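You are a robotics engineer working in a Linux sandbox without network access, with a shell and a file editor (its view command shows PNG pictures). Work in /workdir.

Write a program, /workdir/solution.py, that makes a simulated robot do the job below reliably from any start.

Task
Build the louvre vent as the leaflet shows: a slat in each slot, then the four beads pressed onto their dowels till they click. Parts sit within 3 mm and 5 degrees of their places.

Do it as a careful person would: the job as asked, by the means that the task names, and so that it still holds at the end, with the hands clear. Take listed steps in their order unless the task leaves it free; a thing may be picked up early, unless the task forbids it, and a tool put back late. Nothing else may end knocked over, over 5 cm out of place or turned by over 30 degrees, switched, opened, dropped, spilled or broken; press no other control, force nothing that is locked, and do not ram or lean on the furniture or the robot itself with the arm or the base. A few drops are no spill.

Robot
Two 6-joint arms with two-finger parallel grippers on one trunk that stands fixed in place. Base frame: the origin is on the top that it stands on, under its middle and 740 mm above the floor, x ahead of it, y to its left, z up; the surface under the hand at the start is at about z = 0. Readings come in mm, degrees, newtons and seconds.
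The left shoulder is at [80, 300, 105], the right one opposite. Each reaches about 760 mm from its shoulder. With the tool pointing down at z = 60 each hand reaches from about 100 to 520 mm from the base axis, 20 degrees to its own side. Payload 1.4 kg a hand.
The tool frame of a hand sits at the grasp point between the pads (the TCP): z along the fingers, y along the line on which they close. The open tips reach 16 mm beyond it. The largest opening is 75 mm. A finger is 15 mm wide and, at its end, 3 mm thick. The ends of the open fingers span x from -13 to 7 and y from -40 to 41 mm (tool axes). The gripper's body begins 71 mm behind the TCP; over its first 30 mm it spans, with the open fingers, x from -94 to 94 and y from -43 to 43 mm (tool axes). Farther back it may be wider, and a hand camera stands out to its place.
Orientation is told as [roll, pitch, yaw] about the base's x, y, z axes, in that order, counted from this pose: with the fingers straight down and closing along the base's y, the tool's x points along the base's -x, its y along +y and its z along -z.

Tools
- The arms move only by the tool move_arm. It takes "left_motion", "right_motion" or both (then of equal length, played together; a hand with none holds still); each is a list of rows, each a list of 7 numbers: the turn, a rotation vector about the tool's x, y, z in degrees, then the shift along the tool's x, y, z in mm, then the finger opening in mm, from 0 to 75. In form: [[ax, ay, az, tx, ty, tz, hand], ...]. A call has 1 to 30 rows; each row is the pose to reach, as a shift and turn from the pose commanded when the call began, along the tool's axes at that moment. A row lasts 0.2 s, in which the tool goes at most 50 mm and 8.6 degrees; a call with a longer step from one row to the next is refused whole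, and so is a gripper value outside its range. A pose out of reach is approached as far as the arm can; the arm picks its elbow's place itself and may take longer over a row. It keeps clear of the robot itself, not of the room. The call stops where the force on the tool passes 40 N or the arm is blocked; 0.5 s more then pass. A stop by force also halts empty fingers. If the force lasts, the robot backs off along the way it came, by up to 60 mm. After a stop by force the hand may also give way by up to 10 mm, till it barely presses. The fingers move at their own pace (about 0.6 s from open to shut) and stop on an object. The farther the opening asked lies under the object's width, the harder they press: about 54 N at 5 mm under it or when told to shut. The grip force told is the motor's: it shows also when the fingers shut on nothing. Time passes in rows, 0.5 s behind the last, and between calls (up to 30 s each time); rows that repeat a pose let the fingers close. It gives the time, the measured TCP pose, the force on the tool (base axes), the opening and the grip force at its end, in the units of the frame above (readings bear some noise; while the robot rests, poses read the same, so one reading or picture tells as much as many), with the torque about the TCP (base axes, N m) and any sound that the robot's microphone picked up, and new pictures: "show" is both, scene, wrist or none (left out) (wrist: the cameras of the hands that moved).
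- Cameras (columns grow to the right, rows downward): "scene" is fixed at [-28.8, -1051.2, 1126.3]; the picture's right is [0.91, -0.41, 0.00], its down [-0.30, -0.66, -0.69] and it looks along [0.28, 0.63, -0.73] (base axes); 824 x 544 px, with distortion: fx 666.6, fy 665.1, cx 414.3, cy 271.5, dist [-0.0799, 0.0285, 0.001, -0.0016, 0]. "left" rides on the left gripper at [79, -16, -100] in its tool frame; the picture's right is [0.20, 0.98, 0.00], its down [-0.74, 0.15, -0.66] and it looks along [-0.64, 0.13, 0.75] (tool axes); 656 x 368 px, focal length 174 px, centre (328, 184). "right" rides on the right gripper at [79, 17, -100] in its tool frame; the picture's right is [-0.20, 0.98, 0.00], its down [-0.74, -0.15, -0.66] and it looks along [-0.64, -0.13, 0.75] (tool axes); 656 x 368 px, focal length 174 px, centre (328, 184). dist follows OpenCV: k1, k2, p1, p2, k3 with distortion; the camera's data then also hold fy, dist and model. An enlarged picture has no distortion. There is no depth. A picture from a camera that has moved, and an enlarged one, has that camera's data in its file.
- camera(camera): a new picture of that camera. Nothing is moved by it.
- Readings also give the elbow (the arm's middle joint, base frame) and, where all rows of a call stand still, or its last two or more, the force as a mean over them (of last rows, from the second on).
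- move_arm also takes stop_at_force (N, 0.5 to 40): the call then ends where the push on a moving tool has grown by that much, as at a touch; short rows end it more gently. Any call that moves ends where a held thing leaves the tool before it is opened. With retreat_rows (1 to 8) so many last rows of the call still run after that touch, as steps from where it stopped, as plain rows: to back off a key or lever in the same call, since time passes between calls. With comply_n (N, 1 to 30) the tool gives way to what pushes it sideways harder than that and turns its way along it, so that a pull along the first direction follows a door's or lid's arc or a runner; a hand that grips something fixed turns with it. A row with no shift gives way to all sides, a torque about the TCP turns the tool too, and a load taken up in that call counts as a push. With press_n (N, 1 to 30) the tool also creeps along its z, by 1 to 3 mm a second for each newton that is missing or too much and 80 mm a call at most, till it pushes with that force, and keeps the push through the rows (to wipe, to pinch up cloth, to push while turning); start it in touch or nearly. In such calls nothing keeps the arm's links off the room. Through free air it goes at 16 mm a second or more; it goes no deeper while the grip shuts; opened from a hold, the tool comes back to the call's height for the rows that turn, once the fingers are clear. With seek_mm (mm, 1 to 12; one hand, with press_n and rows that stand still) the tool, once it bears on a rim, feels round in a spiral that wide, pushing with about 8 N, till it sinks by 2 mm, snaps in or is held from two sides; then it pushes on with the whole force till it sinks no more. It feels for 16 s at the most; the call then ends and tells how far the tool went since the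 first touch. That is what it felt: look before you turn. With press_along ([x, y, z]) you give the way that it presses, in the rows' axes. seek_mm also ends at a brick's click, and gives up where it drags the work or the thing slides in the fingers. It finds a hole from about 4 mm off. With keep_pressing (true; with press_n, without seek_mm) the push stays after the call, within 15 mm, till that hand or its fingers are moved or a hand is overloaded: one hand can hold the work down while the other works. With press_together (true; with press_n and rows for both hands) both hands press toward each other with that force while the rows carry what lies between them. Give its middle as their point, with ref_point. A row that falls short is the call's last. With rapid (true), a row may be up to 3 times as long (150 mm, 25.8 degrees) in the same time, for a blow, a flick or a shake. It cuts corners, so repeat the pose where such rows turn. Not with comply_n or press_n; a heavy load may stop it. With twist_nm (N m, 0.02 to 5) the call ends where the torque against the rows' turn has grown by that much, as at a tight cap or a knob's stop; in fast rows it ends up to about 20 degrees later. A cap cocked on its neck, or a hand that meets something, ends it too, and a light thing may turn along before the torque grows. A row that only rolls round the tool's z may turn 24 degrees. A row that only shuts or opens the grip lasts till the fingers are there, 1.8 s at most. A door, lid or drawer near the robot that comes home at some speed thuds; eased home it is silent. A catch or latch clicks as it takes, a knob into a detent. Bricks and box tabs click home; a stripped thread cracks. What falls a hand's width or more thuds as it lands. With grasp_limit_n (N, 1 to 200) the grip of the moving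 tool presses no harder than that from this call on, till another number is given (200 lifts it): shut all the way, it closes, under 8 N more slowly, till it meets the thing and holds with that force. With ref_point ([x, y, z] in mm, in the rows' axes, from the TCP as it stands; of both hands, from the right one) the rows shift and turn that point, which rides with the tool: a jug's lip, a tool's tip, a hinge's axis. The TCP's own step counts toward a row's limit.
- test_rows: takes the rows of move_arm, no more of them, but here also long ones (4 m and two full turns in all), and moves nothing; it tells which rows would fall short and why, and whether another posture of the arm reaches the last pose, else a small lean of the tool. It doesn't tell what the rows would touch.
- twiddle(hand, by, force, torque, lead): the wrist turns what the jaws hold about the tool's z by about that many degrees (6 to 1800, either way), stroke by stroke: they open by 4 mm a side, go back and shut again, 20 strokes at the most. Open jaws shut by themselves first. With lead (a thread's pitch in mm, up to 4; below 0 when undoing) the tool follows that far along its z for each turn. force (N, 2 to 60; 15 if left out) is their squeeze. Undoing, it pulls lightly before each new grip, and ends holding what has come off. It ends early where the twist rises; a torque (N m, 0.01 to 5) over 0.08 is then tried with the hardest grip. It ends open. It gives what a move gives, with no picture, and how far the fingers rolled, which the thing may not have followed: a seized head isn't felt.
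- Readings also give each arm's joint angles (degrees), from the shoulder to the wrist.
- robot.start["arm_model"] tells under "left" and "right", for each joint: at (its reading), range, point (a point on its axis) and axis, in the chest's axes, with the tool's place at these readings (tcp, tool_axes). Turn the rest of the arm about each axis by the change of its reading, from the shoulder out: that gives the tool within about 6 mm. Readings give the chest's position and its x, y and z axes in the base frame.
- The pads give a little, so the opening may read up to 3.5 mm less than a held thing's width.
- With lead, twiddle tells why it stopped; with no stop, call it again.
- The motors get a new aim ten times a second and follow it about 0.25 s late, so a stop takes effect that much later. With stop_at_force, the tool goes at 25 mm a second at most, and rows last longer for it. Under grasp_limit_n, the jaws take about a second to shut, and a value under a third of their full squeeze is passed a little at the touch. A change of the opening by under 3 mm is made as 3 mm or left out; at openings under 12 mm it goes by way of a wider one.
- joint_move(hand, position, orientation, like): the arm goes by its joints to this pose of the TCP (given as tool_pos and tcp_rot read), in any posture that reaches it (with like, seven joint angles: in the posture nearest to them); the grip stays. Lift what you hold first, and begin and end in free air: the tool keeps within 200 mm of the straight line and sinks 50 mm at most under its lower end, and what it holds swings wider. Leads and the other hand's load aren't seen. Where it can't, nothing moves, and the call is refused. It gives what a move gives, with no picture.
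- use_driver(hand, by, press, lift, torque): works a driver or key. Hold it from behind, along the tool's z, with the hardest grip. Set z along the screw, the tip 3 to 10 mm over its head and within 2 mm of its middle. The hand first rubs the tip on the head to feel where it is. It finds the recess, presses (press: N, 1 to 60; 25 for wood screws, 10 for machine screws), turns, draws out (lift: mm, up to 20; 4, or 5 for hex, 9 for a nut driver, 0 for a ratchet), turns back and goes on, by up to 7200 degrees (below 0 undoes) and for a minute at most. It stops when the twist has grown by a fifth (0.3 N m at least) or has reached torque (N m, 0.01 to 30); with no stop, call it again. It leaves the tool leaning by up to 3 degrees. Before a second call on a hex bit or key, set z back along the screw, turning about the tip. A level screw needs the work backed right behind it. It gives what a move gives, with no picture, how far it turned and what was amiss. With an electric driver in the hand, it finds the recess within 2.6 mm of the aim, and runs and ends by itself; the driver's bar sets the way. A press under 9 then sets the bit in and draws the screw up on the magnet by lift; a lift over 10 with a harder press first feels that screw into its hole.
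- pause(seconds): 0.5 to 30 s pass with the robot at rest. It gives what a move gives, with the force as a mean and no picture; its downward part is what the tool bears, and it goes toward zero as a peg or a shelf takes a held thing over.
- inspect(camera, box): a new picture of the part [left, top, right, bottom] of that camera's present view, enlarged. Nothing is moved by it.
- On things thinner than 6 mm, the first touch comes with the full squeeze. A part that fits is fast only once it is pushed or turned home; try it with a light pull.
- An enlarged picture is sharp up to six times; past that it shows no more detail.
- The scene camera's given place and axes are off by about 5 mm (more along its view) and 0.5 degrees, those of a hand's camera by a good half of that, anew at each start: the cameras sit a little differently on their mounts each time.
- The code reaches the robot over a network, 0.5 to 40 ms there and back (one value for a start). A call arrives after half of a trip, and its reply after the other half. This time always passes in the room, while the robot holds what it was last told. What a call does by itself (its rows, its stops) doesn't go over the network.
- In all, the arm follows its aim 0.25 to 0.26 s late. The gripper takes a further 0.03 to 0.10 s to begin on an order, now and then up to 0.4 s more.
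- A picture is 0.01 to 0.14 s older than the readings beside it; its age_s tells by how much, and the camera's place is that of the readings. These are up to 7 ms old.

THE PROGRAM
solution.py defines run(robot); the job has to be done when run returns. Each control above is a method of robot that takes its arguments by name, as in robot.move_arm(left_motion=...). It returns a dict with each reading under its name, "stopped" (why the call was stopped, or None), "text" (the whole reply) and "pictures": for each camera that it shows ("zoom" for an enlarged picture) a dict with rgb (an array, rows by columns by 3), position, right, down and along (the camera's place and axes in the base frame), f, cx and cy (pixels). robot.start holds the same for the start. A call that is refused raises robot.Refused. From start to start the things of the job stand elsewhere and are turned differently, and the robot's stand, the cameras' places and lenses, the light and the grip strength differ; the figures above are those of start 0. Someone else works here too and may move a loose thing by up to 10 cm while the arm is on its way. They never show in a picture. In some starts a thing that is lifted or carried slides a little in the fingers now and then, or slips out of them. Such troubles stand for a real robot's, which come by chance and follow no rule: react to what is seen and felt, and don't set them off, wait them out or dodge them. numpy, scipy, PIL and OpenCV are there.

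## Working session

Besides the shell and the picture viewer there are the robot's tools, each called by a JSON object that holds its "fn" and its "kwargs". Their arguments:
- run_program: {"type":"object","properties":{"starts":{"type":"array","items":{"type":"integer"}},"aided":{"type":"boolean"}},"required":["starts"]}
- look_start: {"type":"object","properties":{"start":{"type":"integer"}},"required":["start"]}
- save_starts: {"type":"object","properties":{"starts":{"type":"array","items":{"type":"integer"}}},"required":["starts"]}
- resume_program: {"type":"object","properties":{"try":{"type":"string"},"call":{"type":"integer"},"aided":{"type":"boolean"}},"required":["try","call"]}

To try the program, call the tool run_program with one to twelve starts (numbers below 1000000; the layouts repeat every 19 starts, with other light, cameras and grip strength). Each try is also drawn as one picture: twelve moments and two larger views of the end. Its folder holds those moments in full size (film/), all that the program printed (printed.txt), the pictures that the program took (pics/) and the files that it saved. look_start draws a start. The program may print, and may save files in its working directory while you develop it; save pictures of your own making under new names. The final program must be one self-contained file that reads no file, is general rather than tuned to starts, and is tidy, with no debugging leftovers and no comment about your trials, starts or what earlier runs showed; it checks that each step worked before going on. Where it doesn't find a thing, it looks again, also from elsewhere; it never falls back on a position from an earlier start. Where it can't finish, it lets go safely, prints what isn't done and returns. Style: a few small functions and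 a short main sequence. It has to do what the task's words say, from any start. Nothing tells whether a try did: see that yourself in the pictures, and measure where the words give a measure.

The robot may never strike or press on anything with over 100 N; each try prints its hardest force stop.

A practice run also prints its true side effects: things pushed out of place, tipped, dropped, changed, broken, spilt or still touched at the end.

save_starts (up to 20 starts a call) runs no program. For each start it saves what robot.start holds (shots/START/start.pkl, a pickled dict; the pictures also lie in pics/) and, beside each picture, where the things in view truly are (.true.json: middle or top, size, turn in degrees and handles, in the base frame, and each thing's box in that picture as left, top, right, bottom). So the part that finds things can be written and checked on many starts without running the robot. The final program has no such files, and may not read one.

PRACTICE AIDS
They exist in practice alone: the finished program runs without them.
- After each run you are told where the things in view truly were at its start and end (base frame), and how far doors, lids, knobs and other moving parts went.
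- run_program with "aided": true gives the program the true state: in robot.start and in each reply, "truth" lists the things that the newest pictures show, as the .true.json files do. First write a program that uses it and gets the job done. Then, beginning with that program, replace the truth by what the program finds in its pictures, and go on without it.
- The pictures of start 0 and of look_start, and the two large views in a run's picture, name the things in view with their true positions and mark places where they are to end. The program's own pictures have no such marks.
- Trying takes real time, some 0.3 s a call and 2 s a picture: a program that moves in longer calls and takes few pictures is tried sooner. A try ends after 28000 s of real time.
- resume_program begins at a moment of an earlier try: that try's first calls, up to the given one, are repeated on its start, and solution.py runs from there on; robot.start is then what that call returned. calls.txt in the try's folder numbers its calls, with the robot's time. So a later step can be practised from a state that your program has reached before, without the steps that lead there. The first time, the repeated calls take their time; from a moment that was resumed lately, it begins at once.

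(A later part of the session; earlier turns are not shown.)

```bash
cd /workdir/dev; cat p/f_*.py p/g_*.py
```

```text
# ---------------------------------------------------------------- choosing grips and ways

FIXTURES = [np.array([[0, 0, 1, 4.]])] + [solid(grid((x - r, x + r), (y - r, y + r), (0, 170)))
                                          for x, y, r in ((0, 0, 55), (60, 300, 45), (60, -300, 45))]
HOVER, DETOUR = 50, 6  # how far from a grip the hand first looks; what a hand-over costs
# Where a part belongs, at what height over that it meets the frame, and the stages of its way in.
Seat = collections.namedtuple("Seat", "shape pose entry stages")


def hand_at(seat, grip, height, slope=0, shift=0, aside=0):
    """The tool's pose with the part's near end at a height over the way in, the part sloping and shifted toward that end."""
    end = np.sign(grip[..., 0, :1])
    corner = seat.shape.half * (end * EX - EZ)
    return seat.pose @ pose(corner + end * shift * EX + aside * EY + (seat.entry + height) * EZ, end * slope * EY) @ pose(-corner) @ inv(grip)


@functools.cache
def hand_bulk(opening, sign):
    """The hand with its camera and wrist, with a margin: its solids, and points on them."""
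    wide = max(51, opening / 2 + 31)
    parts = [grid(np.linspace(-98, 15, 4), np.linspace(-wide, wide, 4), (-53, -95)), grid((-85, 0), (-42, 42), (-95, -215)),
             grid((58, 102), np.add((-22, 22), -17 * sign), (-80, -130))]
    fingers = [grid(np.linspace(back, 7, 3), np.multiply(SIDES, opening / 2 + out), [z])
               for z, back, out in np.r_[np.linspace(*FINGER[:2], 4), np.linspace(*FINGER[1:], 3)[1:]]]
    return hand_shape(opening).solids[:4] + [solid(part) for part in parts], np.concatenate(parts + fingers)


def width_in(shape, grip):
    return 2 * shape.half[abs(grip[1, :3]).argmax()]


def gap_for(shape, grip):
    """The opening that takes the thing with some room."""
    return max(width_in(shape, grip) + 9, 18)


@functools.cache
def grips_of(shape):
    """The ways to hold a bar, as its poses in the tool's axes, and how awkward each is."""
    grips, costs = [], []
    for roll, flip, offset, tilt in grid(range(0, 360, 90), (0, 180), shape.offsets, range(-50, 51, 10)):
        half = shape.half[1 if roll % 180 else 2]
        depth = min(13, 2 * half - 1.5 - 7 * abs(np.sin(np.radians(tilt))))
        grips.append(pose((0, 0, 16), (0, tilt, 0)) @ pose((-offset, 0, half - depth)) @ DOWN @ about(EX, roll) @ about(EZ, flip))
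        costs.append((tilt / 30) ** 2 + ((offset - shape.offsets[0]) / 40) ** 2 + (3 if roll % 180 else 0))
    return np.array(grips), np.array(costs)


def room(bench, arm, tools, gap, skip=(), load=False):
    """How far the hand, and with it its load if asked, stays from everything else at these tool poses."""
    things = [t for t in bench.things if t not in skip and t is not arm.load]
    other = bench.other(arm)
    solids, points = hand_bulk(round(gap), arm.sign)
    if load and arm.load:
        points = np.r_[points, apply(arm.grip, arm.load.shape.edges["at"][::6])]
    around = FIXTURES + [s for t in things for s in t.solids]
    around += [] if other in skip else placed(other.tool(), hand_bulk(round(other.opening), other.sign)[0])
    marks = np.concatenate([apply(t.pose, t.shape.edges["at"][::7]) for t in things] + [[(0, 0, -999)]])
    shoulder, elbow = (M[:, None, :3, 3] for M in arm.chain(arm.solve(tools))[:2])
    points = apply(tools, points)
    upper_arm = shoulder + (elbow - shoulder) * (((points - shoulder) * (elbow - shoulder)).sum(-1, keepdims=True) / UPPER_ARM ** 2).clip(0, 1)
    return np.min([clearance(points, around), clearance(apply(inv(tools), marks), solids), norm(points - upper_arm, axis=-1).min(1) - 48], axis=0)


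def strain(bench, arm, stations, gap, skip=()):
    """For each row of tool poses that the hand has to pass, how tight it is; infinite where it can't be done."""
    spare = leeway(arm.solve(stations)).min(1)
    cost, can = np.full(len(stations), np.inf), spare > 2
    if can.any():
        free = room(bench, arm, stations[can, 0], gap, skip)
        cost[can] = np.where(free > .5, 4 * np.exp(-spare[can] / 6) + 4 * np.exp(-free.clip(0) / 3), np.inf)
    return cost + bench.whim * RANDOM.random(len(cost))


def picking(bench, arm, thing):
    """The cost of taking the thing up with each of its grips."""
    grips, cost = grips_of(thing.shape)
    tools = thing.pose @ inv(grips)
    cost = np.where(abs(tools[:, 2, 1]) < .75, cost, np.inf) + 3 * abs(tools[:, 2, 1])
    stations = np.stack([tools, along(EZ, 25) @ tools, tools @ along(EZ, -30)], 1)
    gaps = np.array([gap_for(thing.shape, grip) for grip in grips])
    for gap in set(gaps):
        some = (gaps == gap) & (tools[:, 2, 2] < -.4) & np.isfinite(cost)
        cost[(gaps == gap) & ~some] = np.inf
        cost[some] += strain(bench, arm, stations[some], gap, [bench.other(arm)])
    return cost


def placing(bench, arm, shape, grips, seat, skip=()):
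    """The cost of putting a thing held by each grip at its seat, for each of its turns that look alike."""
    ways = (grips[:, None] @ shape.alike).reshape(-1, 4, 4)
    cost = np.full(len(ways), np.inf)
    some = (abs(ways[:, 1, 1]) > .95) & (ways[:, 2, 2] < -.4)
    stations = np.stack([hand_at(seat, ways[some], *stage) for stage in seat.stages[::-1]], 1)
    cost[some] = strain(bench, arm, stations, 2 * shape.half[1] + 8, [bench.other(arm), *skip])
    cost += (shape is SLAT) * ((5 * ways[:, 0, 2]) ** 2 + 14 * (abs(ways[:, 0, 3] + 15) > 23))
    return cost.reshape(len(grips), -1)


def onward(bench, arm, shape, seat, skip=()):
    """The cost of placing the thing from each grip, and that of passing it to the other hand first."""
    grips, cost = grips_of(shape)
    own, other = (placing(bench, hand, shape, grips, seat, skip).min(1) for hand in (arm, bench.other(arm)))
    return own, DETOUR + cost + min((cost + other).min(), DETOUR + (cost + own).min())


def plan_pick(bench, arms, sources, seat):
    """The cheapest way to get a part for the seat: the arm, where the part is, the part and the grip."""
    best = (np.inf,)
    for arm in arms:
        rest = np.minimum(*onward(bench, arm, seat.shape, seat, sources * (len(sources) == 1)))
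        for source, part in ((source, part) for source in sources for part in source.parts() if part.shape is seat.shape):
            cost = picking(bench, arm, part) + rest + norm(part.pose[:3, 3] - seat.pose[:3, 3]) / 500 - 15 * part.stray
            best = min(best, (cost.min(), arm, source, part, grips_of(seat.shape)[0][cost.argmin()]), key=lambda plan: plan[0])
    if np.isinf(best[0]):
        raise NoGrip(f"no {seat.shape.name} can be reached")
    return best[1:]


MEETINGS = np.array([pose((x, y, z), (0, 0, yaw)) @ about(EX, roll) for x, y, z, yaw, roll in
                     grid((240, 300, 360), (-50, 0, 50), (150, 210), (-20, 0, 20, 160, 180, 200), range(0, 360, 30))])


def plan_meeting(bench, giver, seat):
    """Where the other hand can best take the giver's load, and with which grip."""
    taker, thing = bench.other(giver), giver.load
    grips, cost = grips_of(thing.shape)
    cost = cost + np.minimum(*onward(bench, taker, thing.shape, seat, [thing]))
    solids, points = hand_bulk(round(giver.opening + 12), giver.sign)
    for i, grip in enumerate(grips):
        own_solids, own_points = hand_bulk(round(gap_for(thing.shape, grip)), taker.sign)
        M = np.array([giver.grip @ inv(grip) @ along(EZ, -back) for back in (0, 20)])
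        free = min(clearance(apply(M, own_points), solids + placed(giver.grip, thing.shape.solids)).min() + 2,
                   clearance(apply(inv(M), points), own_solids).min())
        cost[i] += np.inf if free < 5 else 4 * np.exp(-free / 8)
    giving = strain(bench, giver, MEETINGS[:, None] @ inv(giver.grip) @ along(EZ, [0, -HOVER]), giver.opening + 12, [taker])
    places, best = np.argsort(giving)[:min(250, np.isfinite(giving).sum())], (np.inf,)
    for i in np.argsort(cost)[:40]:
        if cost[i] < best[0] and len(places):
            stations = MEETINGS[places, None] @ inv(grips[i]) @ along(EZ, [0, -HOVER])
            total = cost[i] + giving[places] + strain(bench, taker, stations, gap_for(thing.shape, grips[i]), [giver, thing])
            best = min(best, (total.min(), MEETINGS[places[total.argmin()]], grips[i]), key=lambda plan: plan[0])
    if np.isinf(best[0]):
        raise Trouble(f"the hands can't pass the {thing.shape.name}")
    return best[1:]


def plan_look(bench, arm, point, turn, distance):
    """A pose within reach that points the tool at a place, as near as can be to the wanted turn and distance."""
    changes = RANDOM.normal(size=(1500, 6)) * np.linspace(0, 2, 1500)[:, None]
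    tools = pose(point, turn) @ about(EZ, changes[:, 2] * 50) @ pose(turn=changes[:, :3] * (20, 20, 0)) @ DOWN
    tools = tools @ pose(changes[:, 3:] * (.08, .25, 0) * distance) @ along(EZ, -distance - abs(changes[:, 5]) * 80)
    cost = norm(changes, axis=1) + strain(bench, arm, along(EZ, [-25, 0]) @ tools[:, None], 40) + 9 * (tools[:, 2, 3] < 95)
    if np.isinf(cost.min()):
        raise Trouble("there is no place to look from")
    return tools[cost.argmin()]


def plan_touch(bench, spot, shift):
    """The cost, the arm and the tool pose that best bring the shut fingertips down to a spot and take them on by a shift."""
    yaw, tilt = grid(range(0, 360, 15), range(-40, 41, 10)).T
    tools = spot @ about(EZ, yaw) @ about(EY, tilt) @ DOWN @ along(EZ, -16)
    stations = pose([0 * EZ, 23 * spot[:3, 2], shift]) @ tools[:, None]
    costs = np.array([(tilt / 15) ** 2 + strain(bench, arm, stations, 0, [bench.other(arm)]) + norm(arm.tool() - spot) / 400
                      for arm in bench.arms])
    i, k = np.unravel_index(costs.argmin(), costs.shape)
    return costs.min(), bench.arms[i], tools[k]


def plan_push(bench, part):
    """The like for pushing a part, by the middle of a side or end, to where it is easier to grip; and how far it then moves."""
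    solids, half, plans = FIXTURES[1:] + [s for t in bench.things if t is not part for s in t.solids], part.shape.half, []
    ahead = unit(part.pose[:3, 0] * (1, 1, 0))
    for way, length in itertools.product(turned(about(EZ, range(0, 360, 90)), ahead), (35, 70)):
        moved = along(way, np.linspace(0, length, 4)) @ part.pose
        free = clearance(apply(moved, part.shape.edges["at"][::3]), solids)
        if free.min() > min(free[0] - 1, 10):
            spot = part.pose[:3, 3] - way * (abs(way @ part.pose[:3, :3]) @ half + 18) - EZ * (abs(part.pose[2, 1:3]) @ half[1:] - 2.5)
            cost, arm, tool = plan_touch(bench, pose(spot), way * (length + 12))
            after = min(picking(bench, hand, Thing(part.shape, moved[-1])).min() for hand in bench.arms)
            plans.append((cost / 3 + min(after, 15) + norm((moved[-1] - arm.foot)[:3, 3]) / 50, arm, tool, way * (length + 12)))
    return min(plans, key=lambda plan: plan[0], default=(np.inf, None, None, None))


def plan_aside(bench, arm):
    """A free place on the bench to lay the load down."""
    shape = arm.load.shape
    rest = min(about(EX, [0, 90, 180, 270]), key=lambda roll: (roll @ inv(arm.grip))[2, 2])
    rest = along(EZ, abs(rest[2, :3]) @ shape.half) @ rest
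    x, y, yaw = grid(range(140, 560, 30), range(-600, 601, 30), range(0, 360, 30)).T
    places = along(EX, x) @ along(EY, y) @ about(EZ, yaw) @ rest
    solids = FIXTURES[1:] + [s for t in bench.things if t is not arm.load for s in t.solids]
    free = clearance(apply(places, np.linspace(-EX, EX, 9) * shape.half), solids)
    places, free = places[free > 35], free[free > 35]
    cost = strain(bench, arm, along(EZ, [2, HOVER]) @ places[:, None] @ inv(arm.grip), gap_for(shape, arm.grip))
    cost += norm(places[:, :3, 3] - arm.load.pose[:3, 3], axis=1) / 200 + 150 / free
    if np.isinf(cost.min(initial=np.inf)):
        raise Trouble("there is no free place on the bench")
    return places[cost.argmin()]


def plan_way(bench, arm, goal):
    """Postures from here to the goal posture, in an arch just wide enough to clear everything."""
    count = int(abs(goal - arm.q).max() / 4) + 6
    t = (1 - np.cos(np.linspace(0, np.pi, count)))[:, None] / 2
    arches = [(0, -height, -height * ahead, 0, 0, 0) for height, ahead in grid((0, 6, 14, 25, 40), (0, .6, -.6))]
    best = (-np.inf,)
    for arch in arches + list(RANDOM.normal((0, -20, 0, 0, 0, 0), 15, (60, 6))):
        way = (arm.q + (goal - arm.q) * t + np.sin(np.pi * t) ** .7 * arch).clip(LIMITS[0] + 1, LIMITS[1] - 1)
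        tools = arm.tool(way)
        free = room(bench, arm, tools, max(arm.gap, arm.opening), load=True)
        need = np.minimum(*[free[end] - 3 + .25 * norm(tools[:, :3, 3] - tools[end, :3, 3], axis=1) for end in (0, -1)])
        best = max(best, ((free - need.clip(max=22)).min(), free.min() - min(free[0], free[-1], 3), way[1:]), key=lambda plan: plan[0])
        if best[0] >= 0:
            break
    if best[1] < -3:
        raise Trouble("there is no free way")
    return best[2]


# ---------------------------------------------------------------- getting about and finding things

LYING = spread(8, 8, .3, .3, .3, 2)
LOOKOUTS = [(x, s * y) for x, y in ((250, 600), (300, 120), (480, 400), (300, 380), (480, 120)) for s in SIDES]


class Bench:
    """The arms and what is known of the things: those in place, those found elsewhere and those to be looked for."""

    def __init__(self, robot):
        self.robot, self.arms = robot, [Arm(robot, "left", 1), Arm(robot, "right", -1)]
        self.frame, self.fixed, self.loose, self.lost = None, [], [], []
        self.whim = 0  # how much chance goes into the plans, so that one that failed isn't simply repeated

    @property
    def things(self):
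        return self.fixed + self.loose

    @property
    def clicks(self):
        return sum(arm.clicks for arm in self.arms)

    def other(self, arm):
        return self.arms[arm is self.arms[0]]

    def around(self, arm, *skip):
        """All that may hide something from this arm's camera."""
        other = self.other(arm)
        return [t for t in self.things if t not in skip] + [Thing(hand_shape(round(other.opening)), other.tool())]

    def lose(self, thing):
        if thing in self.loose:
            self.loose.remove(thing)
            self.lost.append(thing)
            thing.stray = not isinstance(thing, Holder)

    def find(self, thing, M, doubt):
        thing.pose, thing.doubt = M, doubt
        self.lost.remove(thing)
        self.loose.append(thing)


def travel(bench, arm, goal, gap=None):
    """Goes to a posture or a tool pose through free air."""
    goal = arm.solve(goal) if goal.ndim > 1 else goal
    if abs(goal - arm.aim).max() > 2 and arm.play(plan_way(bench, arm, goal), gap)["stopped"]:
        raise Trouble(f"the {arm.side} arm was stopped on its way")


def park(bench, arm):
    travel(bench, arm, np.array([85 * arm.sign, -8, 105, 78, 0, 0]))


def look_at(bench, arm, point, turn=(0, 0, 0), distance=90):
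    park(bench, bench.other(arm))
    travel(bench, arm, plan_look(bench, arm, point, turn, distance), 18)


def overview(bench, place):
    """Pictures, each with its camera's pose: the scene with the arms parked, or with one hand looking down on a place."""
    pictures = []
    with contextlib.suppress(Trouble):
        if place is None:
            for arm in bench.arms:
                park(bench, arm)
        else:
            arm = bench.arms[int(place[1] < 0)]
            look_at(bench, arm, (*place, 0), (0, 0, 0), 170)
            pictures = [(arm.view(), arm.tool() @ arm.eye)] if bench.frame else []
    view = View(bench.robot.inspect(camera="scene", box=[0, 0, 824, 544])["pictures"]["zoom"])
    return pictures + [(view, view.camera)]


def vacant(bench, shape, M):
    """Whether no known thing already stands there."""
    points = apply(M, shape.edges["at"][::4] * .8)[:, None]
    return (clearance(points, [s for t in bench.things for s in t.solids] + FIXTURES[1:]) < 0).mean() < .2


def sightings(bench, thing, view, camera):
    """Where in a picture the thing may be resting on the bench: for each place a score, a pose and its doubt."""
    hiders = placed(inv(camera), [s for t in bench.things for s in t.solids])
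    yaws = np.degrees(np.arctan2(thing.pose[1, 0], thing.pose[0, 0])) + np.arange(-90, 90, 2.5)
    for pattern in thing.shape.patterns:
        own, rest = carried(inv(pattern.rest)), pattern.rest
        doubt = own @ spread(pattern.slack, pattern.slack, 2 + pattern.slack / 5, .4, .4, 1.5) @ own.T
        for M in [M for M in spots(view, camera, pattern, yaws) if vacant(bench, thing.shape, M @ rest)][:7]:
            score, x, _ = locate(view, thing.shape, inv(camera) @ M @ rest, doubt, hiders)
            M = M @ untwist(inv(own) @ x * (1, 1, 0, 0, 0, 1)) @ rest
            yield score * view.shows(apply(inv(camera) @ M, thing.shape.edges["at"])).mean(), M, own @ LYING @ own.T


def survey(bench):
    """Looks for each lost thing till it shows clearly: from above where it seems to be, then all over the bench."""
    pictures, visited = overview(bench, None) if bench.lost else [], []
    for thing in list(bench.lost):
        found = []
        for k, picture in enumerate(pictures, 1):
            found = sorted([*found, *sightings(bench, thing, *picture)], key=lambda sighting: -sighting[0])
            if found and found[0][0] > thing.shape.sure:
                break
            hints = [M[:2, 3] for score, M, _ in found[:3] if score > .55] + LOOKOUTS
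            places = [place for place in hints if all(norm(np.subtract(place, old)) > 90 for old in visited)]
            if k == len(pictures) and places:
                visited.append(places[0])
                pictures += overview(bench, places[0])
        if found and found[0][0] > (.9 if thing.stray else .7) * thing.shape.sure:
            bench.find(thing, *found[0][1:])


def hunt(bench, part, seat):
    """Looks from three sides at the place where a part was lost, to find it however it has landed."""
    arm, shots, pictures = bench.arms[int(part.pose[1, 3] < 0)], [], []
    for yaw in np.add((0, 70, -70), 25 * bench.whim):
        look_at(bench, arm, (*part.pose[:2, 3], 20), (0, 0, (yaw + 105) % 210 - 105), 120)
        view = arm.view()
        arm.see(view, bench.frame, bench.around(arm, bench.frame), least=.6)
        camera, hiders = arm.tool() @ arm.eye, arm.hiders(bench.things)
        known = np.concatenate([visible(view, t.shape, inv(camera) @ t.pose, hiders)[1] for t in bench.things])
        shots.append((view, camera, hiders))
        pictures.append((view, camera, strange_edges(view, known)))
    solids = FIXTURES + [s for t in bench.things for s in t.solids]
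    fits = [locate_in_all(part.shape, M, shots) for M in [seat.pose, *landings(part.shape, part.pose, pictures, solids)]]
    fits = [(score + .025 * M[2, 2], M) for score, M in fits if score > .55 and lies_free(part.shape, M, solids)]
    if fits:
        bench.find(part, max(fits, key=lambda fit: fit[0])[1], spread(2, 2, 2, 2, 1, 1))


def search(bench, seat):
    """Looks for all that is lost. A part that has gone astray may lie in the way, so it isn't given up at once."""
    for part in [t for t in bench.lost if t.stray]:
        hunt(bench, part, seat)
    survey(bench)
    for part in bench.lost:
        if part.stray and bench.whim < 5:
            raise Trouble(f"the lost {part.shape.name} isn't found")


def calibrate(bench, arm, frame):
    """Looks at the frame from several sides, so that the arm learns where it truly is, and which way the slots slant."""
    scores = []
    for turn in itertools.islice(itertools.cycle([(0, 0, 0), (30, 0, 0), (0, -15, -70 * arm.sign), (-20, -20, 30 * arm.sign)]), 8):
        look_at(bench, arm, apply(frame.pose, (0, 50 * arm.sign, FRAME_TOP)), turn)
        view, others = arm.view(), bench.around(arm, frame)
        if not bench.frame:
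            frame.pose = max(frame.pose @ about(EZ, [0, 180]), key=lambda M: copy.copy(arm).see(view, Thing(FRAME, M, frame.doubt), others))
        scores.append(arm.see(view, frame, others, least=.6))
        bench.frame = frame if any(scores) else bench.frame
        if np.count_nonzero(scores) == 3:
            return
    raise Trouble(f"the {arm.side} hand's camera doesn't make out the frame")


def get_bearings(bench):
    """Finds the frame and the leaflet, calibrates the arms and finds the parts."""
    for arm in bench.arms:
        arm.slide(along(EZ, 15) @ arm.tool(), gap=50)
        park(bench, arm)
        any(arm.find_fingers() for _ in range(2))
    frame = Thing(FRAME)
    bench.lost = [Thing(LEAFLET), frame]
    survey(bench)
    if frame in bench.lost:
        raise Trouble("the frame is not to be seen")
    bench.fixed, bench.loose = bench.loose, []
    frame.doubt = 0 * LYING
    for arm in sorted(bench.arms, key=lambda arm: norm(arm.foot - frame.pose)):
        calibrate(bench, arm, frame)
    bench.lost = [Holder(5), Holder(4)] + [Thing(shape) for shape in (LONG_BEAD, LONG_BEAD, SHORT_BEAD, SHORT_BEAD)]
    survey(bench)
```

```bash
cd /workdir/dev; cat p/h_*.py p/i_*.py; cat exp4.py exp7.py lg.sh
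```

```text
# ---------------------------------------------------------------- handling parts

def sight(bench, arm, thing):
    in_hand = thing is bench.other(arm).load
    if not arm.see(arm.view(), thing, bench.around(arm, thing), least=.4 if in_hand or thing.stray else .7):
        raise Lost(thing, "is not where it was")


def inspect_load(bench, arm):
    """Sees how the load sits in the hand; if that can't be told, it is laid down to be taken anew."""
    part = arm.load
    if not any(arm.see_load(arm.view(), bench.around(arm, part)) for _ in range(2)):
        set_aside(bench, arm)
        raise Lost(part, "sat badly in the hand")


def close_in(bench, arm, source, part, grip):
    """Comes at a part by sight of what it is in, and shuts the fingers on it; or else draws back."""
    def tool_at(distance):
        return source.pose @ hold @ along(EZ, -distance)
    hold, gap = inv(source.pose) @ part.pose @ inv(grip), gap_for(part.shape, grip)
    arm.slide(tool_at(26), gap=gap)
    sight(bench, arm, source)
    arm.settle(tool_at(22))
    if not arm.slide(tool_at(0), 25, stop_at_force=20)["stopped"]:
        arm.settle(tool_at(0), 1.5)
        arm.fingers(0)
        if -4.5 < arm.opening - width_in(part.shape, grip) < 2.5:
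            arm.load, arm.grip = part, grip
            return
        arm.fingers(max(gap, arm.opening + 8))
    arm.slide(tool_at(HOVER))
    raise Lost(source, "couldn't be gripped")


def let_go(arm, back):
    """Opens the fingers and draws them back."""
    arm.load = None
    arm.fingers(max(arm.opening + 11, 18))
    arm.slide(along(back, 35) @ arm.tool())


def take(bench, sources, seat):
    """Picks up a part for the seat, and gives the arm that holds it."""
    arm, source, part, grip = plan_pick(bench, bench.arms, sources, seat)
    park(bench, bench.other(arm))
    travel(bench, arm, part.pose @ inv(grip) @ along(EZ, -HOVER), gap_for(part.shape, grip))
    sight(bench, arm, source)
    arm, source, part, grip = plan_pick(bench, [arm], [source], seat)
    travel(bench, arm, part.pose @ inv(grip) @ along(EZ, -HOVER))
    close_in(bench, arm, source, part, grip)
    if part is not source:
        source.give(part)
        bench.loose.append(part)
    arm.slide(along(EZ, HOVER) @ arm.tool())
    inspect_load(bench, arm)
    return arm


def set_aside(bench, arm):
    """Lays the load down at a free place."""
    part, place = arm.load, plan_aside(bench, arm)
    travel(bench, arm, along(EZ, HOVER) @ place @ inv(arm.grip))
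    arm.slide(place @ inv(arm.grip), 25, stop_at_force=15)
    let_go(arm, EZ)
    part.pose, part.doubt = place, spread(3, 3, 3, 1, 1, 1)


def hand_over(bench, giver, seat):
    """Passes the load to the other hand, and gives that arm."""
    taker, part = bench.other(giver), giver.load
    meeting, grip = plan_meeting(bench, giver, seat)
    travel(bench, giver, meeting @ inv(giver.grip))
    inspect_load(bench, giver)
    travel(bench, taker, part.pose @ inv(grip) @ along(EZ, -HOVER), gap_for(part.shape, grip))
    part.doubt = spread(4, 4, 4, 2, 2, 2)
    sight(bench, taker, part)
    close_in(bench, taker, part, part, grip)
    let_go(giver, -giver.tool()[:3, 2])
    park(bench, giver)
    inspect_load(bench, taker)
    return taker


def misfit(shape, goal, M):
    """For both ends of a part, how far they are from where the goal has them: along it, beside it and above it."""
    ends = shape.half * [(-.8, 0, -1), (.8, 0, -1)]
    return (apply(inv(goal) @ M, ends) - ends).T


def gauge(bench, arm, goal, check_grip=False):
    """How far the load is from where this tool pose would have it."""
    view, meant = arm.view(), goal @ arm.grip
    if check_grip and not arm.see_load(view, bench.around(arm, arm.load)):
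        raise Trouble(f"the {arm.load.shape.name} doesn't show in the hand")
    if not arm.see(view, bench.frame, bench.around(arm, bench.frame)):
        raise Trouble("the frame doesn't show")
    return misfit(arm.load.shape, meant, arm.load.pose)


def drops_home(arm, seat):
    """Lets the slat drop its last bit and feels whether it has gone down; if it hasn't, it is held again."""
    part, goal = arm.load, hand_at(seat, arm.grip, *seat.stages[-1])
    just_over = along(seat.pose[:3, 2], SLAT.half[2] + 5 - apply(inv(seat.pose) @ goal, 16 * EZ)[2]) @ goal
    for _ in range(2):
        arm.slide(goal, 20, stop_at_force=20)
        if misfit(SLAT, goal @ arm.grip, part.pose)[2].mean() > 10:
            break
        arm.load = None
        arm.fingers(18)
        arm.slide(just_over, 20)
        arm.fingers(0)
        if arm.opening < 1.5:
            return True
        arm.load = part


def slot_in(bench, arm, seat):
    """Dips the slat's near end into its slot, leans it on the slot's end, then works the other end in."""
    dip, slope, shift = seat.stages[1]
    for height, allowed in zip((13, 7, 4, 3.5, 3, 2.5), (0, 0, 1.2, 1.2, 1.4, 1.8)):
        goal = hand_at(seat, arm.grip, height, slope, shift)
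        arm.slide(goal, 20)
        if (abs(gauge(bench, arm, goal)).T < allowed * np.array([1.5, 1, 2])).all():
            stages = [(height, slope, shift) for height in (1, -1, -3.5, dip)] + [(dip, slope / k, 1.8) for k in (1, 2, 4)]
            for stage in stages + [(dip, .7, 3, 1.5), (dip, 0, 3, -1.5), (dip - 3, 0, 0)]:
                arm.slide(hand_at(seat, arm.grip, *stage), 15, stop_at_force=25)
            return drops_home(arm, seat)


def peg_on(bench, arm, seat):
    """Brings the bead to rest just over its dowels, then wiggles it onto them."""
    for height, allowed in zip((10, 4, 4, 4, 4, 4), (0, .8, .8, 1, 1.2, 1.5)):
        goal = hand_at(seat, arm.grip, height)
        arm.settle(goal)
        if norm(gauge(bench, arm, goal, True)[:2], axis=0).max() < allowed:
            stages = [(-1.5 - k / 4, 0, *turned(about(EZ, 150 * k), min(k, 1.5) * EX)[:2]) for k in range(9)]
            for stage in stages + seat.stages[-1:]:
                goal = hand_at(seat, arm.grip, *stage)
                arm.slide(goal, 15, stop_at_force=25)
            return abs(gauge(bench, arm, goal, True)).max() < 4.5


def offer(bench, arm, seat):
    """Lines the load up with its seat by sight, and lowers it in; or else draws it back."""
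    park(bench, bench.other(arm))
    travel(bench, arm, hand_at(seat, arm.grip, *seat.stages[0]) @ along(EY, -10 * arm.sign))
    gauge(bench, arm, arm.tool(), True)
    try:
        if not (slot_in if seat.shape is SLAT else peg_on)(bench, arm, seat):
            raise Trouble(f"the {seat.shape.name} didn't go in")
    except Trouble:
        height = apply(inv(seat.pose), (arm.tool() @ arm.grip)[:3, 3])[2]
        arm.slide(along(seat.pose[:3, 2], seat.entry + 35 - height) @ arm.tool(), 30)
        raise


def heights_in(bench, part, seat):
    """Looks at a part that was let go, and tells how far its ends stand above the seat."""
    arm = min(bench.arms, key=lambda arm: norm((arm.tool() - seat.pose)[:3, 3]))
    look_at(bench, arm, seat.pose[:3, 3], (0, 0, 0), 75)
    view = arm.view()
    part.pose, part.doubt = seat.pose @ along(EZ, 2), spread(1.5, 1, 7, 2, 2, .7)
    arm.see(view, bench.frame, bench.around(arm, bench.frame))
    if not arm.see(view, part, bench.around(arm, part)):
        raise Lost(part, "is not in its seat")
    off = misfit(seat.shape, seat.pose, part.pose)
    if abs(off[:2]).max() > 3.5 or off[2].max() > seat.entry - 5:
        raise Lost(part, "lies beside its seat")
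    return off[2]


def stroke(bench, arm, tool, shift, force):
    """Sets the shut fingertips at a tool pose, moves them by a shift till they meet with a force, and lifts them."""
    park(bench, bench.other(arm))
    travel(bench, arm, along(EZ, 25) @ tool, 0)
    arm.see(arm.view(), bench.frame, bench.around(arm, bench.frame))
    arm.slide(tool, 25, stop_at_force=20)
    arm.settle(tool, 1.5)
    arm.slide(pose(shift) @ tool, 10, stop_at_force=force)
    arm.slide(pose(25 * EZ - 12 * unit(shift)) @ arm.tool())


def press(bench, spot, give, force):
    """Presses on a spot, against its z, that should give way by so much."""
    cost, arm, tool = plan_touch(bench, spot @ along(EZ, 12), -12 * spot[:3, 2])
    if np.isinf(cost):
        raise Trouble("no hand can press there")
    stroke(bench, arm, tool, -(12 + give + force * .7) * spot[:3, 2], force)


def push(bench, part):
    """Pushes a part that can't be gripped where it lies to a better place."""
    cost, arm, tool, shift = plan_push(bench, part)
    if np.isfinite(cost):
        stroke(bench, arm, tool, shift, 20)
        part.pose = pose(shift * .8) @ part.pose


def drive_home(bench, part, seat, clicks):
    """Presses a bead till it clicks, and a slat if it has stuck on its way down."""
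    for force in 25, 32, 38, None:
        heights = heights_in(bench, part, seat)
        if heights.max() < 2.8 and (seat.shape is SLAT or bench.clicks > clicks):
            return
        if force and seat.shape is SLAT:
            press(bench, part.pose @ pose((30 * np.sign(heights[1] - heights[0]), 0, 18)), heights.mean(), force / 2)
        elif force:
            press(bench, seat.pose @ along(EZ, 7), 1, force)
    raise Lost(part, "doesn't go home")


# ---------------------------------------------------------------- the job

LEAN = pose((0, .25, .6), (1.9, 0, 0))  # how a slat settles in its slots


def seats_in(frame):
    """All places to be filled, in the leaflet's order. A stage is a height, a slope and a shift."""
    slots = [frame @ pose((0, y, FRAME_TOP), (SLANT, 0, 0)) @ along(EZ, -24.4) for y in SLOT_YS]
    return ([Seat(SLAT, M, 42.4, [(25, 0, -30), (-7.5, 6, -2.5), (-32,)]) for M in slots]
            + [Seat(LONG_BEAD, frame @ pose((s * 76.5, 0, 46), (0, 0, 90)), 10, [(25,), (-6,)]) for s in (1, -1)]
            + [Seat(SHORT_BEAD, frame @ pose((0, s * 177, 46)), 10, [(25,), (-6,)]) for s in SIDES])


def in_the_way(bench):
    """The loose parts that lie on the frame or in it."""
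    parts = [t for t in bench.loose if not isinstance(t, Holder)]
    axes = [apply(inv(bench.frame.pose) @ t.pose, np.linspace(-EX, EX, 9) * t.shape.half) for t in parts]
    return [t for t, axis in zip(parts, axes) if (abs(axis[:, :2]) < (95, 195)).all(1).any()]


def lies_in(seat, part):
    return part.shape is seat.shape and any(abs(misfit(part.shape, seat.pose, part.pose @ M)).max() < 3 for M in part.shape.alike)


def fetch(bench, sources, seat):
    """Picks up a part from one of the sources; if there is no grip to be had, one is moved and looked for anew."""
    if not sources:
        raise Trouble(f"no {seat.shape.name} is to be found")
    with contextlib.suppress(NoGrip):
        return take(bench, sources, seat)
    source = sources[RANDOM.integers(len(sources))]
    if source.shape is seat.shape:
        push(bench, source)
    raise Lost(source, "can't be gripped where it is")


def pick_for(bench, seat):
    """Clears the frame of other parts, and gives an arm that holds a part for the seat."""
    for part in in_the_way(bench):
        if part.shape is not seat.shape:
            set_aside(bench, fetch(bench, [part], Seat(part.shape, part.pose, 60, [(0,)])))
    return fetch(bench, in_the_way(bench) or [t for t in bench.loose if any(part.shape is seat.shape for part in t.parts())], seat)


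def regrip(bench, arm, seat):
    """Passes the load from hand to hand till one holds it so that it can go into the seat, and gives that arm."""
    for patience in 3, 6, 12, 100:
        costs = placing(bench, arm, seat.shape, arm.grip[None], seat)[0]
        if costs.min() < onward(bench, arm, seat.shape, seat)[1].min() + patience:
            arm.grip = arm.grip @ seat.shape.alike[costs.argmin()]
            return arm
        arm = hand_over(bench, arm, seat)
    raise Trouble(f"no hand gets a fit grip on the {seat.shape.name}")


def resume(bench, seat):
    """Gives the arm that still holds a part for the seat, if one does. A slat gets a new grip now and then."""
    for arm in bench.arms:
        if arm.load:
            arm.fingers(0)
            if arm.load.shape is not seat.shape:
                return set_aside(bench, arm)
            inspect_load(bench, arm)
            return hand_over(bench, arm, seat) if seat.shape is SLAT and bench.whim % 2 else arm


def fit(bench, seat, clicks):
    """One attempt at filling a seat, from wherever the last one left off."""
    arm = resume(bench, seat)
    if not arm:
        search(bench, seat)
    part = None if arm else next((t for t in bench.loose if lies_in(seat, t)), None)
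    if not part:
        arm = regrip(bench, arm or pick_for(bench, seat), seat)
        part = arm.load
        offer(bench, arm, seat)
        let_go(arm, seat.pose[:3, 2])
    drive_home(bench, part, seat, clicks)
    bench.loose.remove(part)
    bench.frame.shape = bench.frame.shape.plus(part.shape, inv(bench.frame.pose) @ seat.pose @ (LEAN if part.shape is SLAT else pose()))


def fill(bench, seat, attempts=10):
    clicks = bench.clicks
    for attempt in range(attempts):
        bench.whim = attempt
        try:
            return fit(bench, seat, clicks)
        except Trouble as trouble:
            if attempt == attempts - 1:
                raise
            print("Trying again:", trouble)
            if isinstance(trouble, Lost) and not any(arm.load is trouble.thing for arm in bench.arms):
                bench.lose(trouble.thing)


def wind_up(bench):
    """Lays down what is still held, and takes the hands away."""
    for arm in bench.arms:
        for step in (set_aside,) * bool(arm.load) + (park,):
            try:
                step(bench, arm)
            except (Trouble, bench.robot.Refused) as trouble:
                print(f"The {arm.side} arm stays where it is:", trouble)


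def run(robot):
    bench, to_do = Bench(robot), [f"slat {k}" for k in range(1, 10)] + [f"{size} bead {k}" for size in ("long", "short") for k in (1, 2)]
    try:
        get_bearings(bench)
        for seat in seats_in(bench.frame.pose):
            fill(bench, seat)
            to_do.pop(0)
    except (Trouble, robot.Refused) as trouble:
        print(f"Stopped, as {trouble}. Not done:", ", ".join(to_do))
    wind_up(bench)
import os; os.environ['OMP_NUM_THREADS']='1'
import sys; sys.path.insert(0,'/workdir/dev')
from hook import *
cv2.setNumThreads(1)
S=build()
def run(robot):
    R,st=hook(S,robot); S.print=lambda *a:(S.log('PRINT',*a),print(f"c{st['calls']}",*a))
    gb=S.get_bearings
    def g(b): gb(b); S.log('FOUND',[(t.shape.name,np.round(S.twist(t.pose)[[0,1,5]]).astype(int).tolist()) for t in b.things],[t.shape.name for t in b.lost])
    S.get_bearings=g
    try: S.run(R)
    except Exception as e:
        if not isinstance(e,S.Trouble): S.log(traceback.format_exc()[-900:])
        print('FAIL',e)
    print(st['calls'],round(time.time()-st['t0']))
exec(open('/workdir/dev/exp4.py').read().replace('def run(','def run0('))
def run(robot):
    rng=np.random.default_rng(int(time.time()*1000)%10**6); orig=S.Arm.play; T=dict(load=None,n=0,left=5,drag=set())
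    def play(self,postures,gap=None,**o):
        if self.load:
            if T['load'] is not self.load or T['n']==-99:
                T['load']=self.load; T['n']=(1 if rng.random()<.45 else rng.integers(2,14)) if rng.random()<.35 and T['left'] else -100
            T['n']-=1
            if T['n']==0:
                T['left']-=1; T['n']=-99; load=self.load; self.load=None; k=rng.integers(len(postures)//3+1,len(postures)+1)
                orig(self,postures[:k],gap,**o); orig(self,[self.aim]*2,self.opening+6); self.load=load
                S.print('DROP',load.shape.name,sys._getframe(1).f_code.co_name,sys._getframe(2).f_code.co_name,(self.tool()@self.grip)[:3,3].round())
                return orig(self,[self.aim]*2,0)
        return orig(self,postures,gap,**o)
    S.Arm.play=play; pp=S.plan_pick
    def plan_pick(b,arms,sources,seat):
        if seat.shape is not S.SLAT and seat.shape.name not in T['drag']: T['drag'].add(seat.shape.name); raise S.NoGrip('test')
        return pp(b,arms,sources,seat)
    S.plan_pick=plan_pick; fd=S.Bench.find
    def find(b,t,M,d):
        if t.stray: S.print('found',t.shape.name,(M-t.pose)[:3,3].round(),'z',M[2,3].round(),'up',M[2,:3].round(1),sys._getframe(1).f_code.co_name)
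        fd(b,t,M,d)
    S.Bench.find=find
    run0(robot)
#!/bin/bash
# lg.sh run from to [exclude-regex]
grep -vE "sightings${4:+|$4}" /workdir/runs/$1/log.txt | grep -vE '> (survey|clear_frame)' | awk -v a=$2 -v b=$3 '{n=substr($1,2)+0; if(n>=a && n<=b) print}' | sed -E 's/ +/ /g; s/-?0\.0\b/0/g' | cut -c1-${W:-120}
```

```bash
cd /workdir/dev; timeout 550 python3 mock.py 5 3 2>&1 | tail -20; cat hook.py | head -80
```

```text
5 13 ho 3 37s {('r', -20, -2): 1, ('r', -10, -1): 4, ('r', 0, 0): 4} {} 
3 13 ho 0 41s {('r', 0, 0): 4, ('l', -20, -2): 2, ('l', -10, 14): 1, ('l', -10, -1): 2} {} 
from dbg import *
import traceback
def hook(S,robot,keep=True):
    """Logs everything to log.txt; keeps each fit in ov/."""
    os.makedirs('ov',exist_ok=True); st=dict(n=0,calls=0,t0=time.time(),pic=0,depth=0); loc=S.locate; V=S.View.__init__; f=open('log.txt','w')
    def log(*a): print(f"c{st['calls']}",' '*st['depth'],*a,file=f,flush=True)
    S.log=log
    def vinit(s,p):
        V(s,p); st['pic']+=1; s.id=st['pic']
        if keep: pickle.dump({k:(cv2.imencode('.png',v)[1] if k=='rgb' else v) for k,v in p.items()},open(f"ov/p{s.id}.pkl",'wb'))
    S.View.__init__=vinit
    def locate(view,shape,M,doubt,hiders):
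        s,x,c=out=loc(view,shape,M,doubt,hiders); st['n']+=1; who=sys._getframe(1).f_code.co_name
        if who!='sightings' or s>.7: log(f"L{st['n']} p{view.id} {who} {shape.name} {s:.2f}",' '.join(f'{v:.1f}' for v in x),*(['@',np.round((view.camera@M)[:2,3])] if who=='sightings' else []))
        if keep and (who!='sightings' or s>.7): pickle.dump((view.id,shape.name,getattr(shape,'patterns',None) and [tuple(p) for p in shape.patterns],shape.edges if shape.name in('hand','holder','frame') else None,shape.solids,M,doubt,list(hiders),out),open(f"ov/{st['n']}.pkl",'wb'))
        return out
    S.locate=locate
    def desc(a):
        if isinstance(a,S.Arm): return a.side
        if isinstance(a,S.Thing): return f'{a.shape.name}@{np.round(a.pose[:3,3]).astype(int).tolist()}'
        if isinstance(a,S.Seat): return f'seat {a.shape.name}@{np.round(a.pose[:3,3]).astype(int).tolist()}'
        if isinstance(a,np.ndarray) and a.shape==(4,4): return str(np.round(S.twist(a)).astype(int).tolist())
        if isinstance(a,np.ndarray) and a.size<8: return str(np.round(a,1).tolist()).replace(' ','')
        if isinstance(a,tuple): return ' '.join(map(desc,a))
        if isinstance(a,(float,np.floating)): return f'{a:.2f}'
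        if isinstance(a,(bool,np.bool_,int,str)): return str(a)
        return ''
    def wrap(name,res):
        fn=getattr(S,name,None)
        if not fn: return
        def g(*a,**k):
            if not res: log('>',name,*filter(None,map(desc,a)),f't{time.time()-st["t0"]:.0f}'); st['depth']+=1
            try: r=fn(*a,**k)
            except S.Trouble as e:
                if not getattr(e,'told',0): log('!! TROUBLE',name,e); e.told=1
                raise
            finally:
                if not res: st['depth']-=1
            if res and sys._getframe(1).f_code.co_name!='<genexpr>': log('=',name,desc(r),*([desc(a[1])] if name=='search' else []))
            return r
        setattr(S,name,g)
    for n in 'take hand_over offer calibrate press fill push set_aside drive_home overview hunt slot_in peg_on wind_up'.split(): wrap(n,False)
    for n in 'plan_pick plan_meeting misfit plan_push'.split(): wrap(n,True)
    class R:
        start=robot.start; Refused=robot.Refused
        def __getattr__(s,k):
            fn=getattr(robot,k)
            def g(**kw):
                r=fn(**kw); st['calls']+=1; st['last']=r
                if r.get('stopped'): log('STOP',r['stopped'][:110])
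                for l in r['text'].split('\n'):
                    if any(w in l.lower() for w in('short','reach','hear')): log('TXT',l[:200])
                if k=='move_arm':
                    side='left' if 'left_motion' in kw else 'right'; F=np.array(r[side+'_wrist_force'])
                    if np.linalg.norm(F)>18: log('F',side,F)
                return r
            return g
    return R(),st
```

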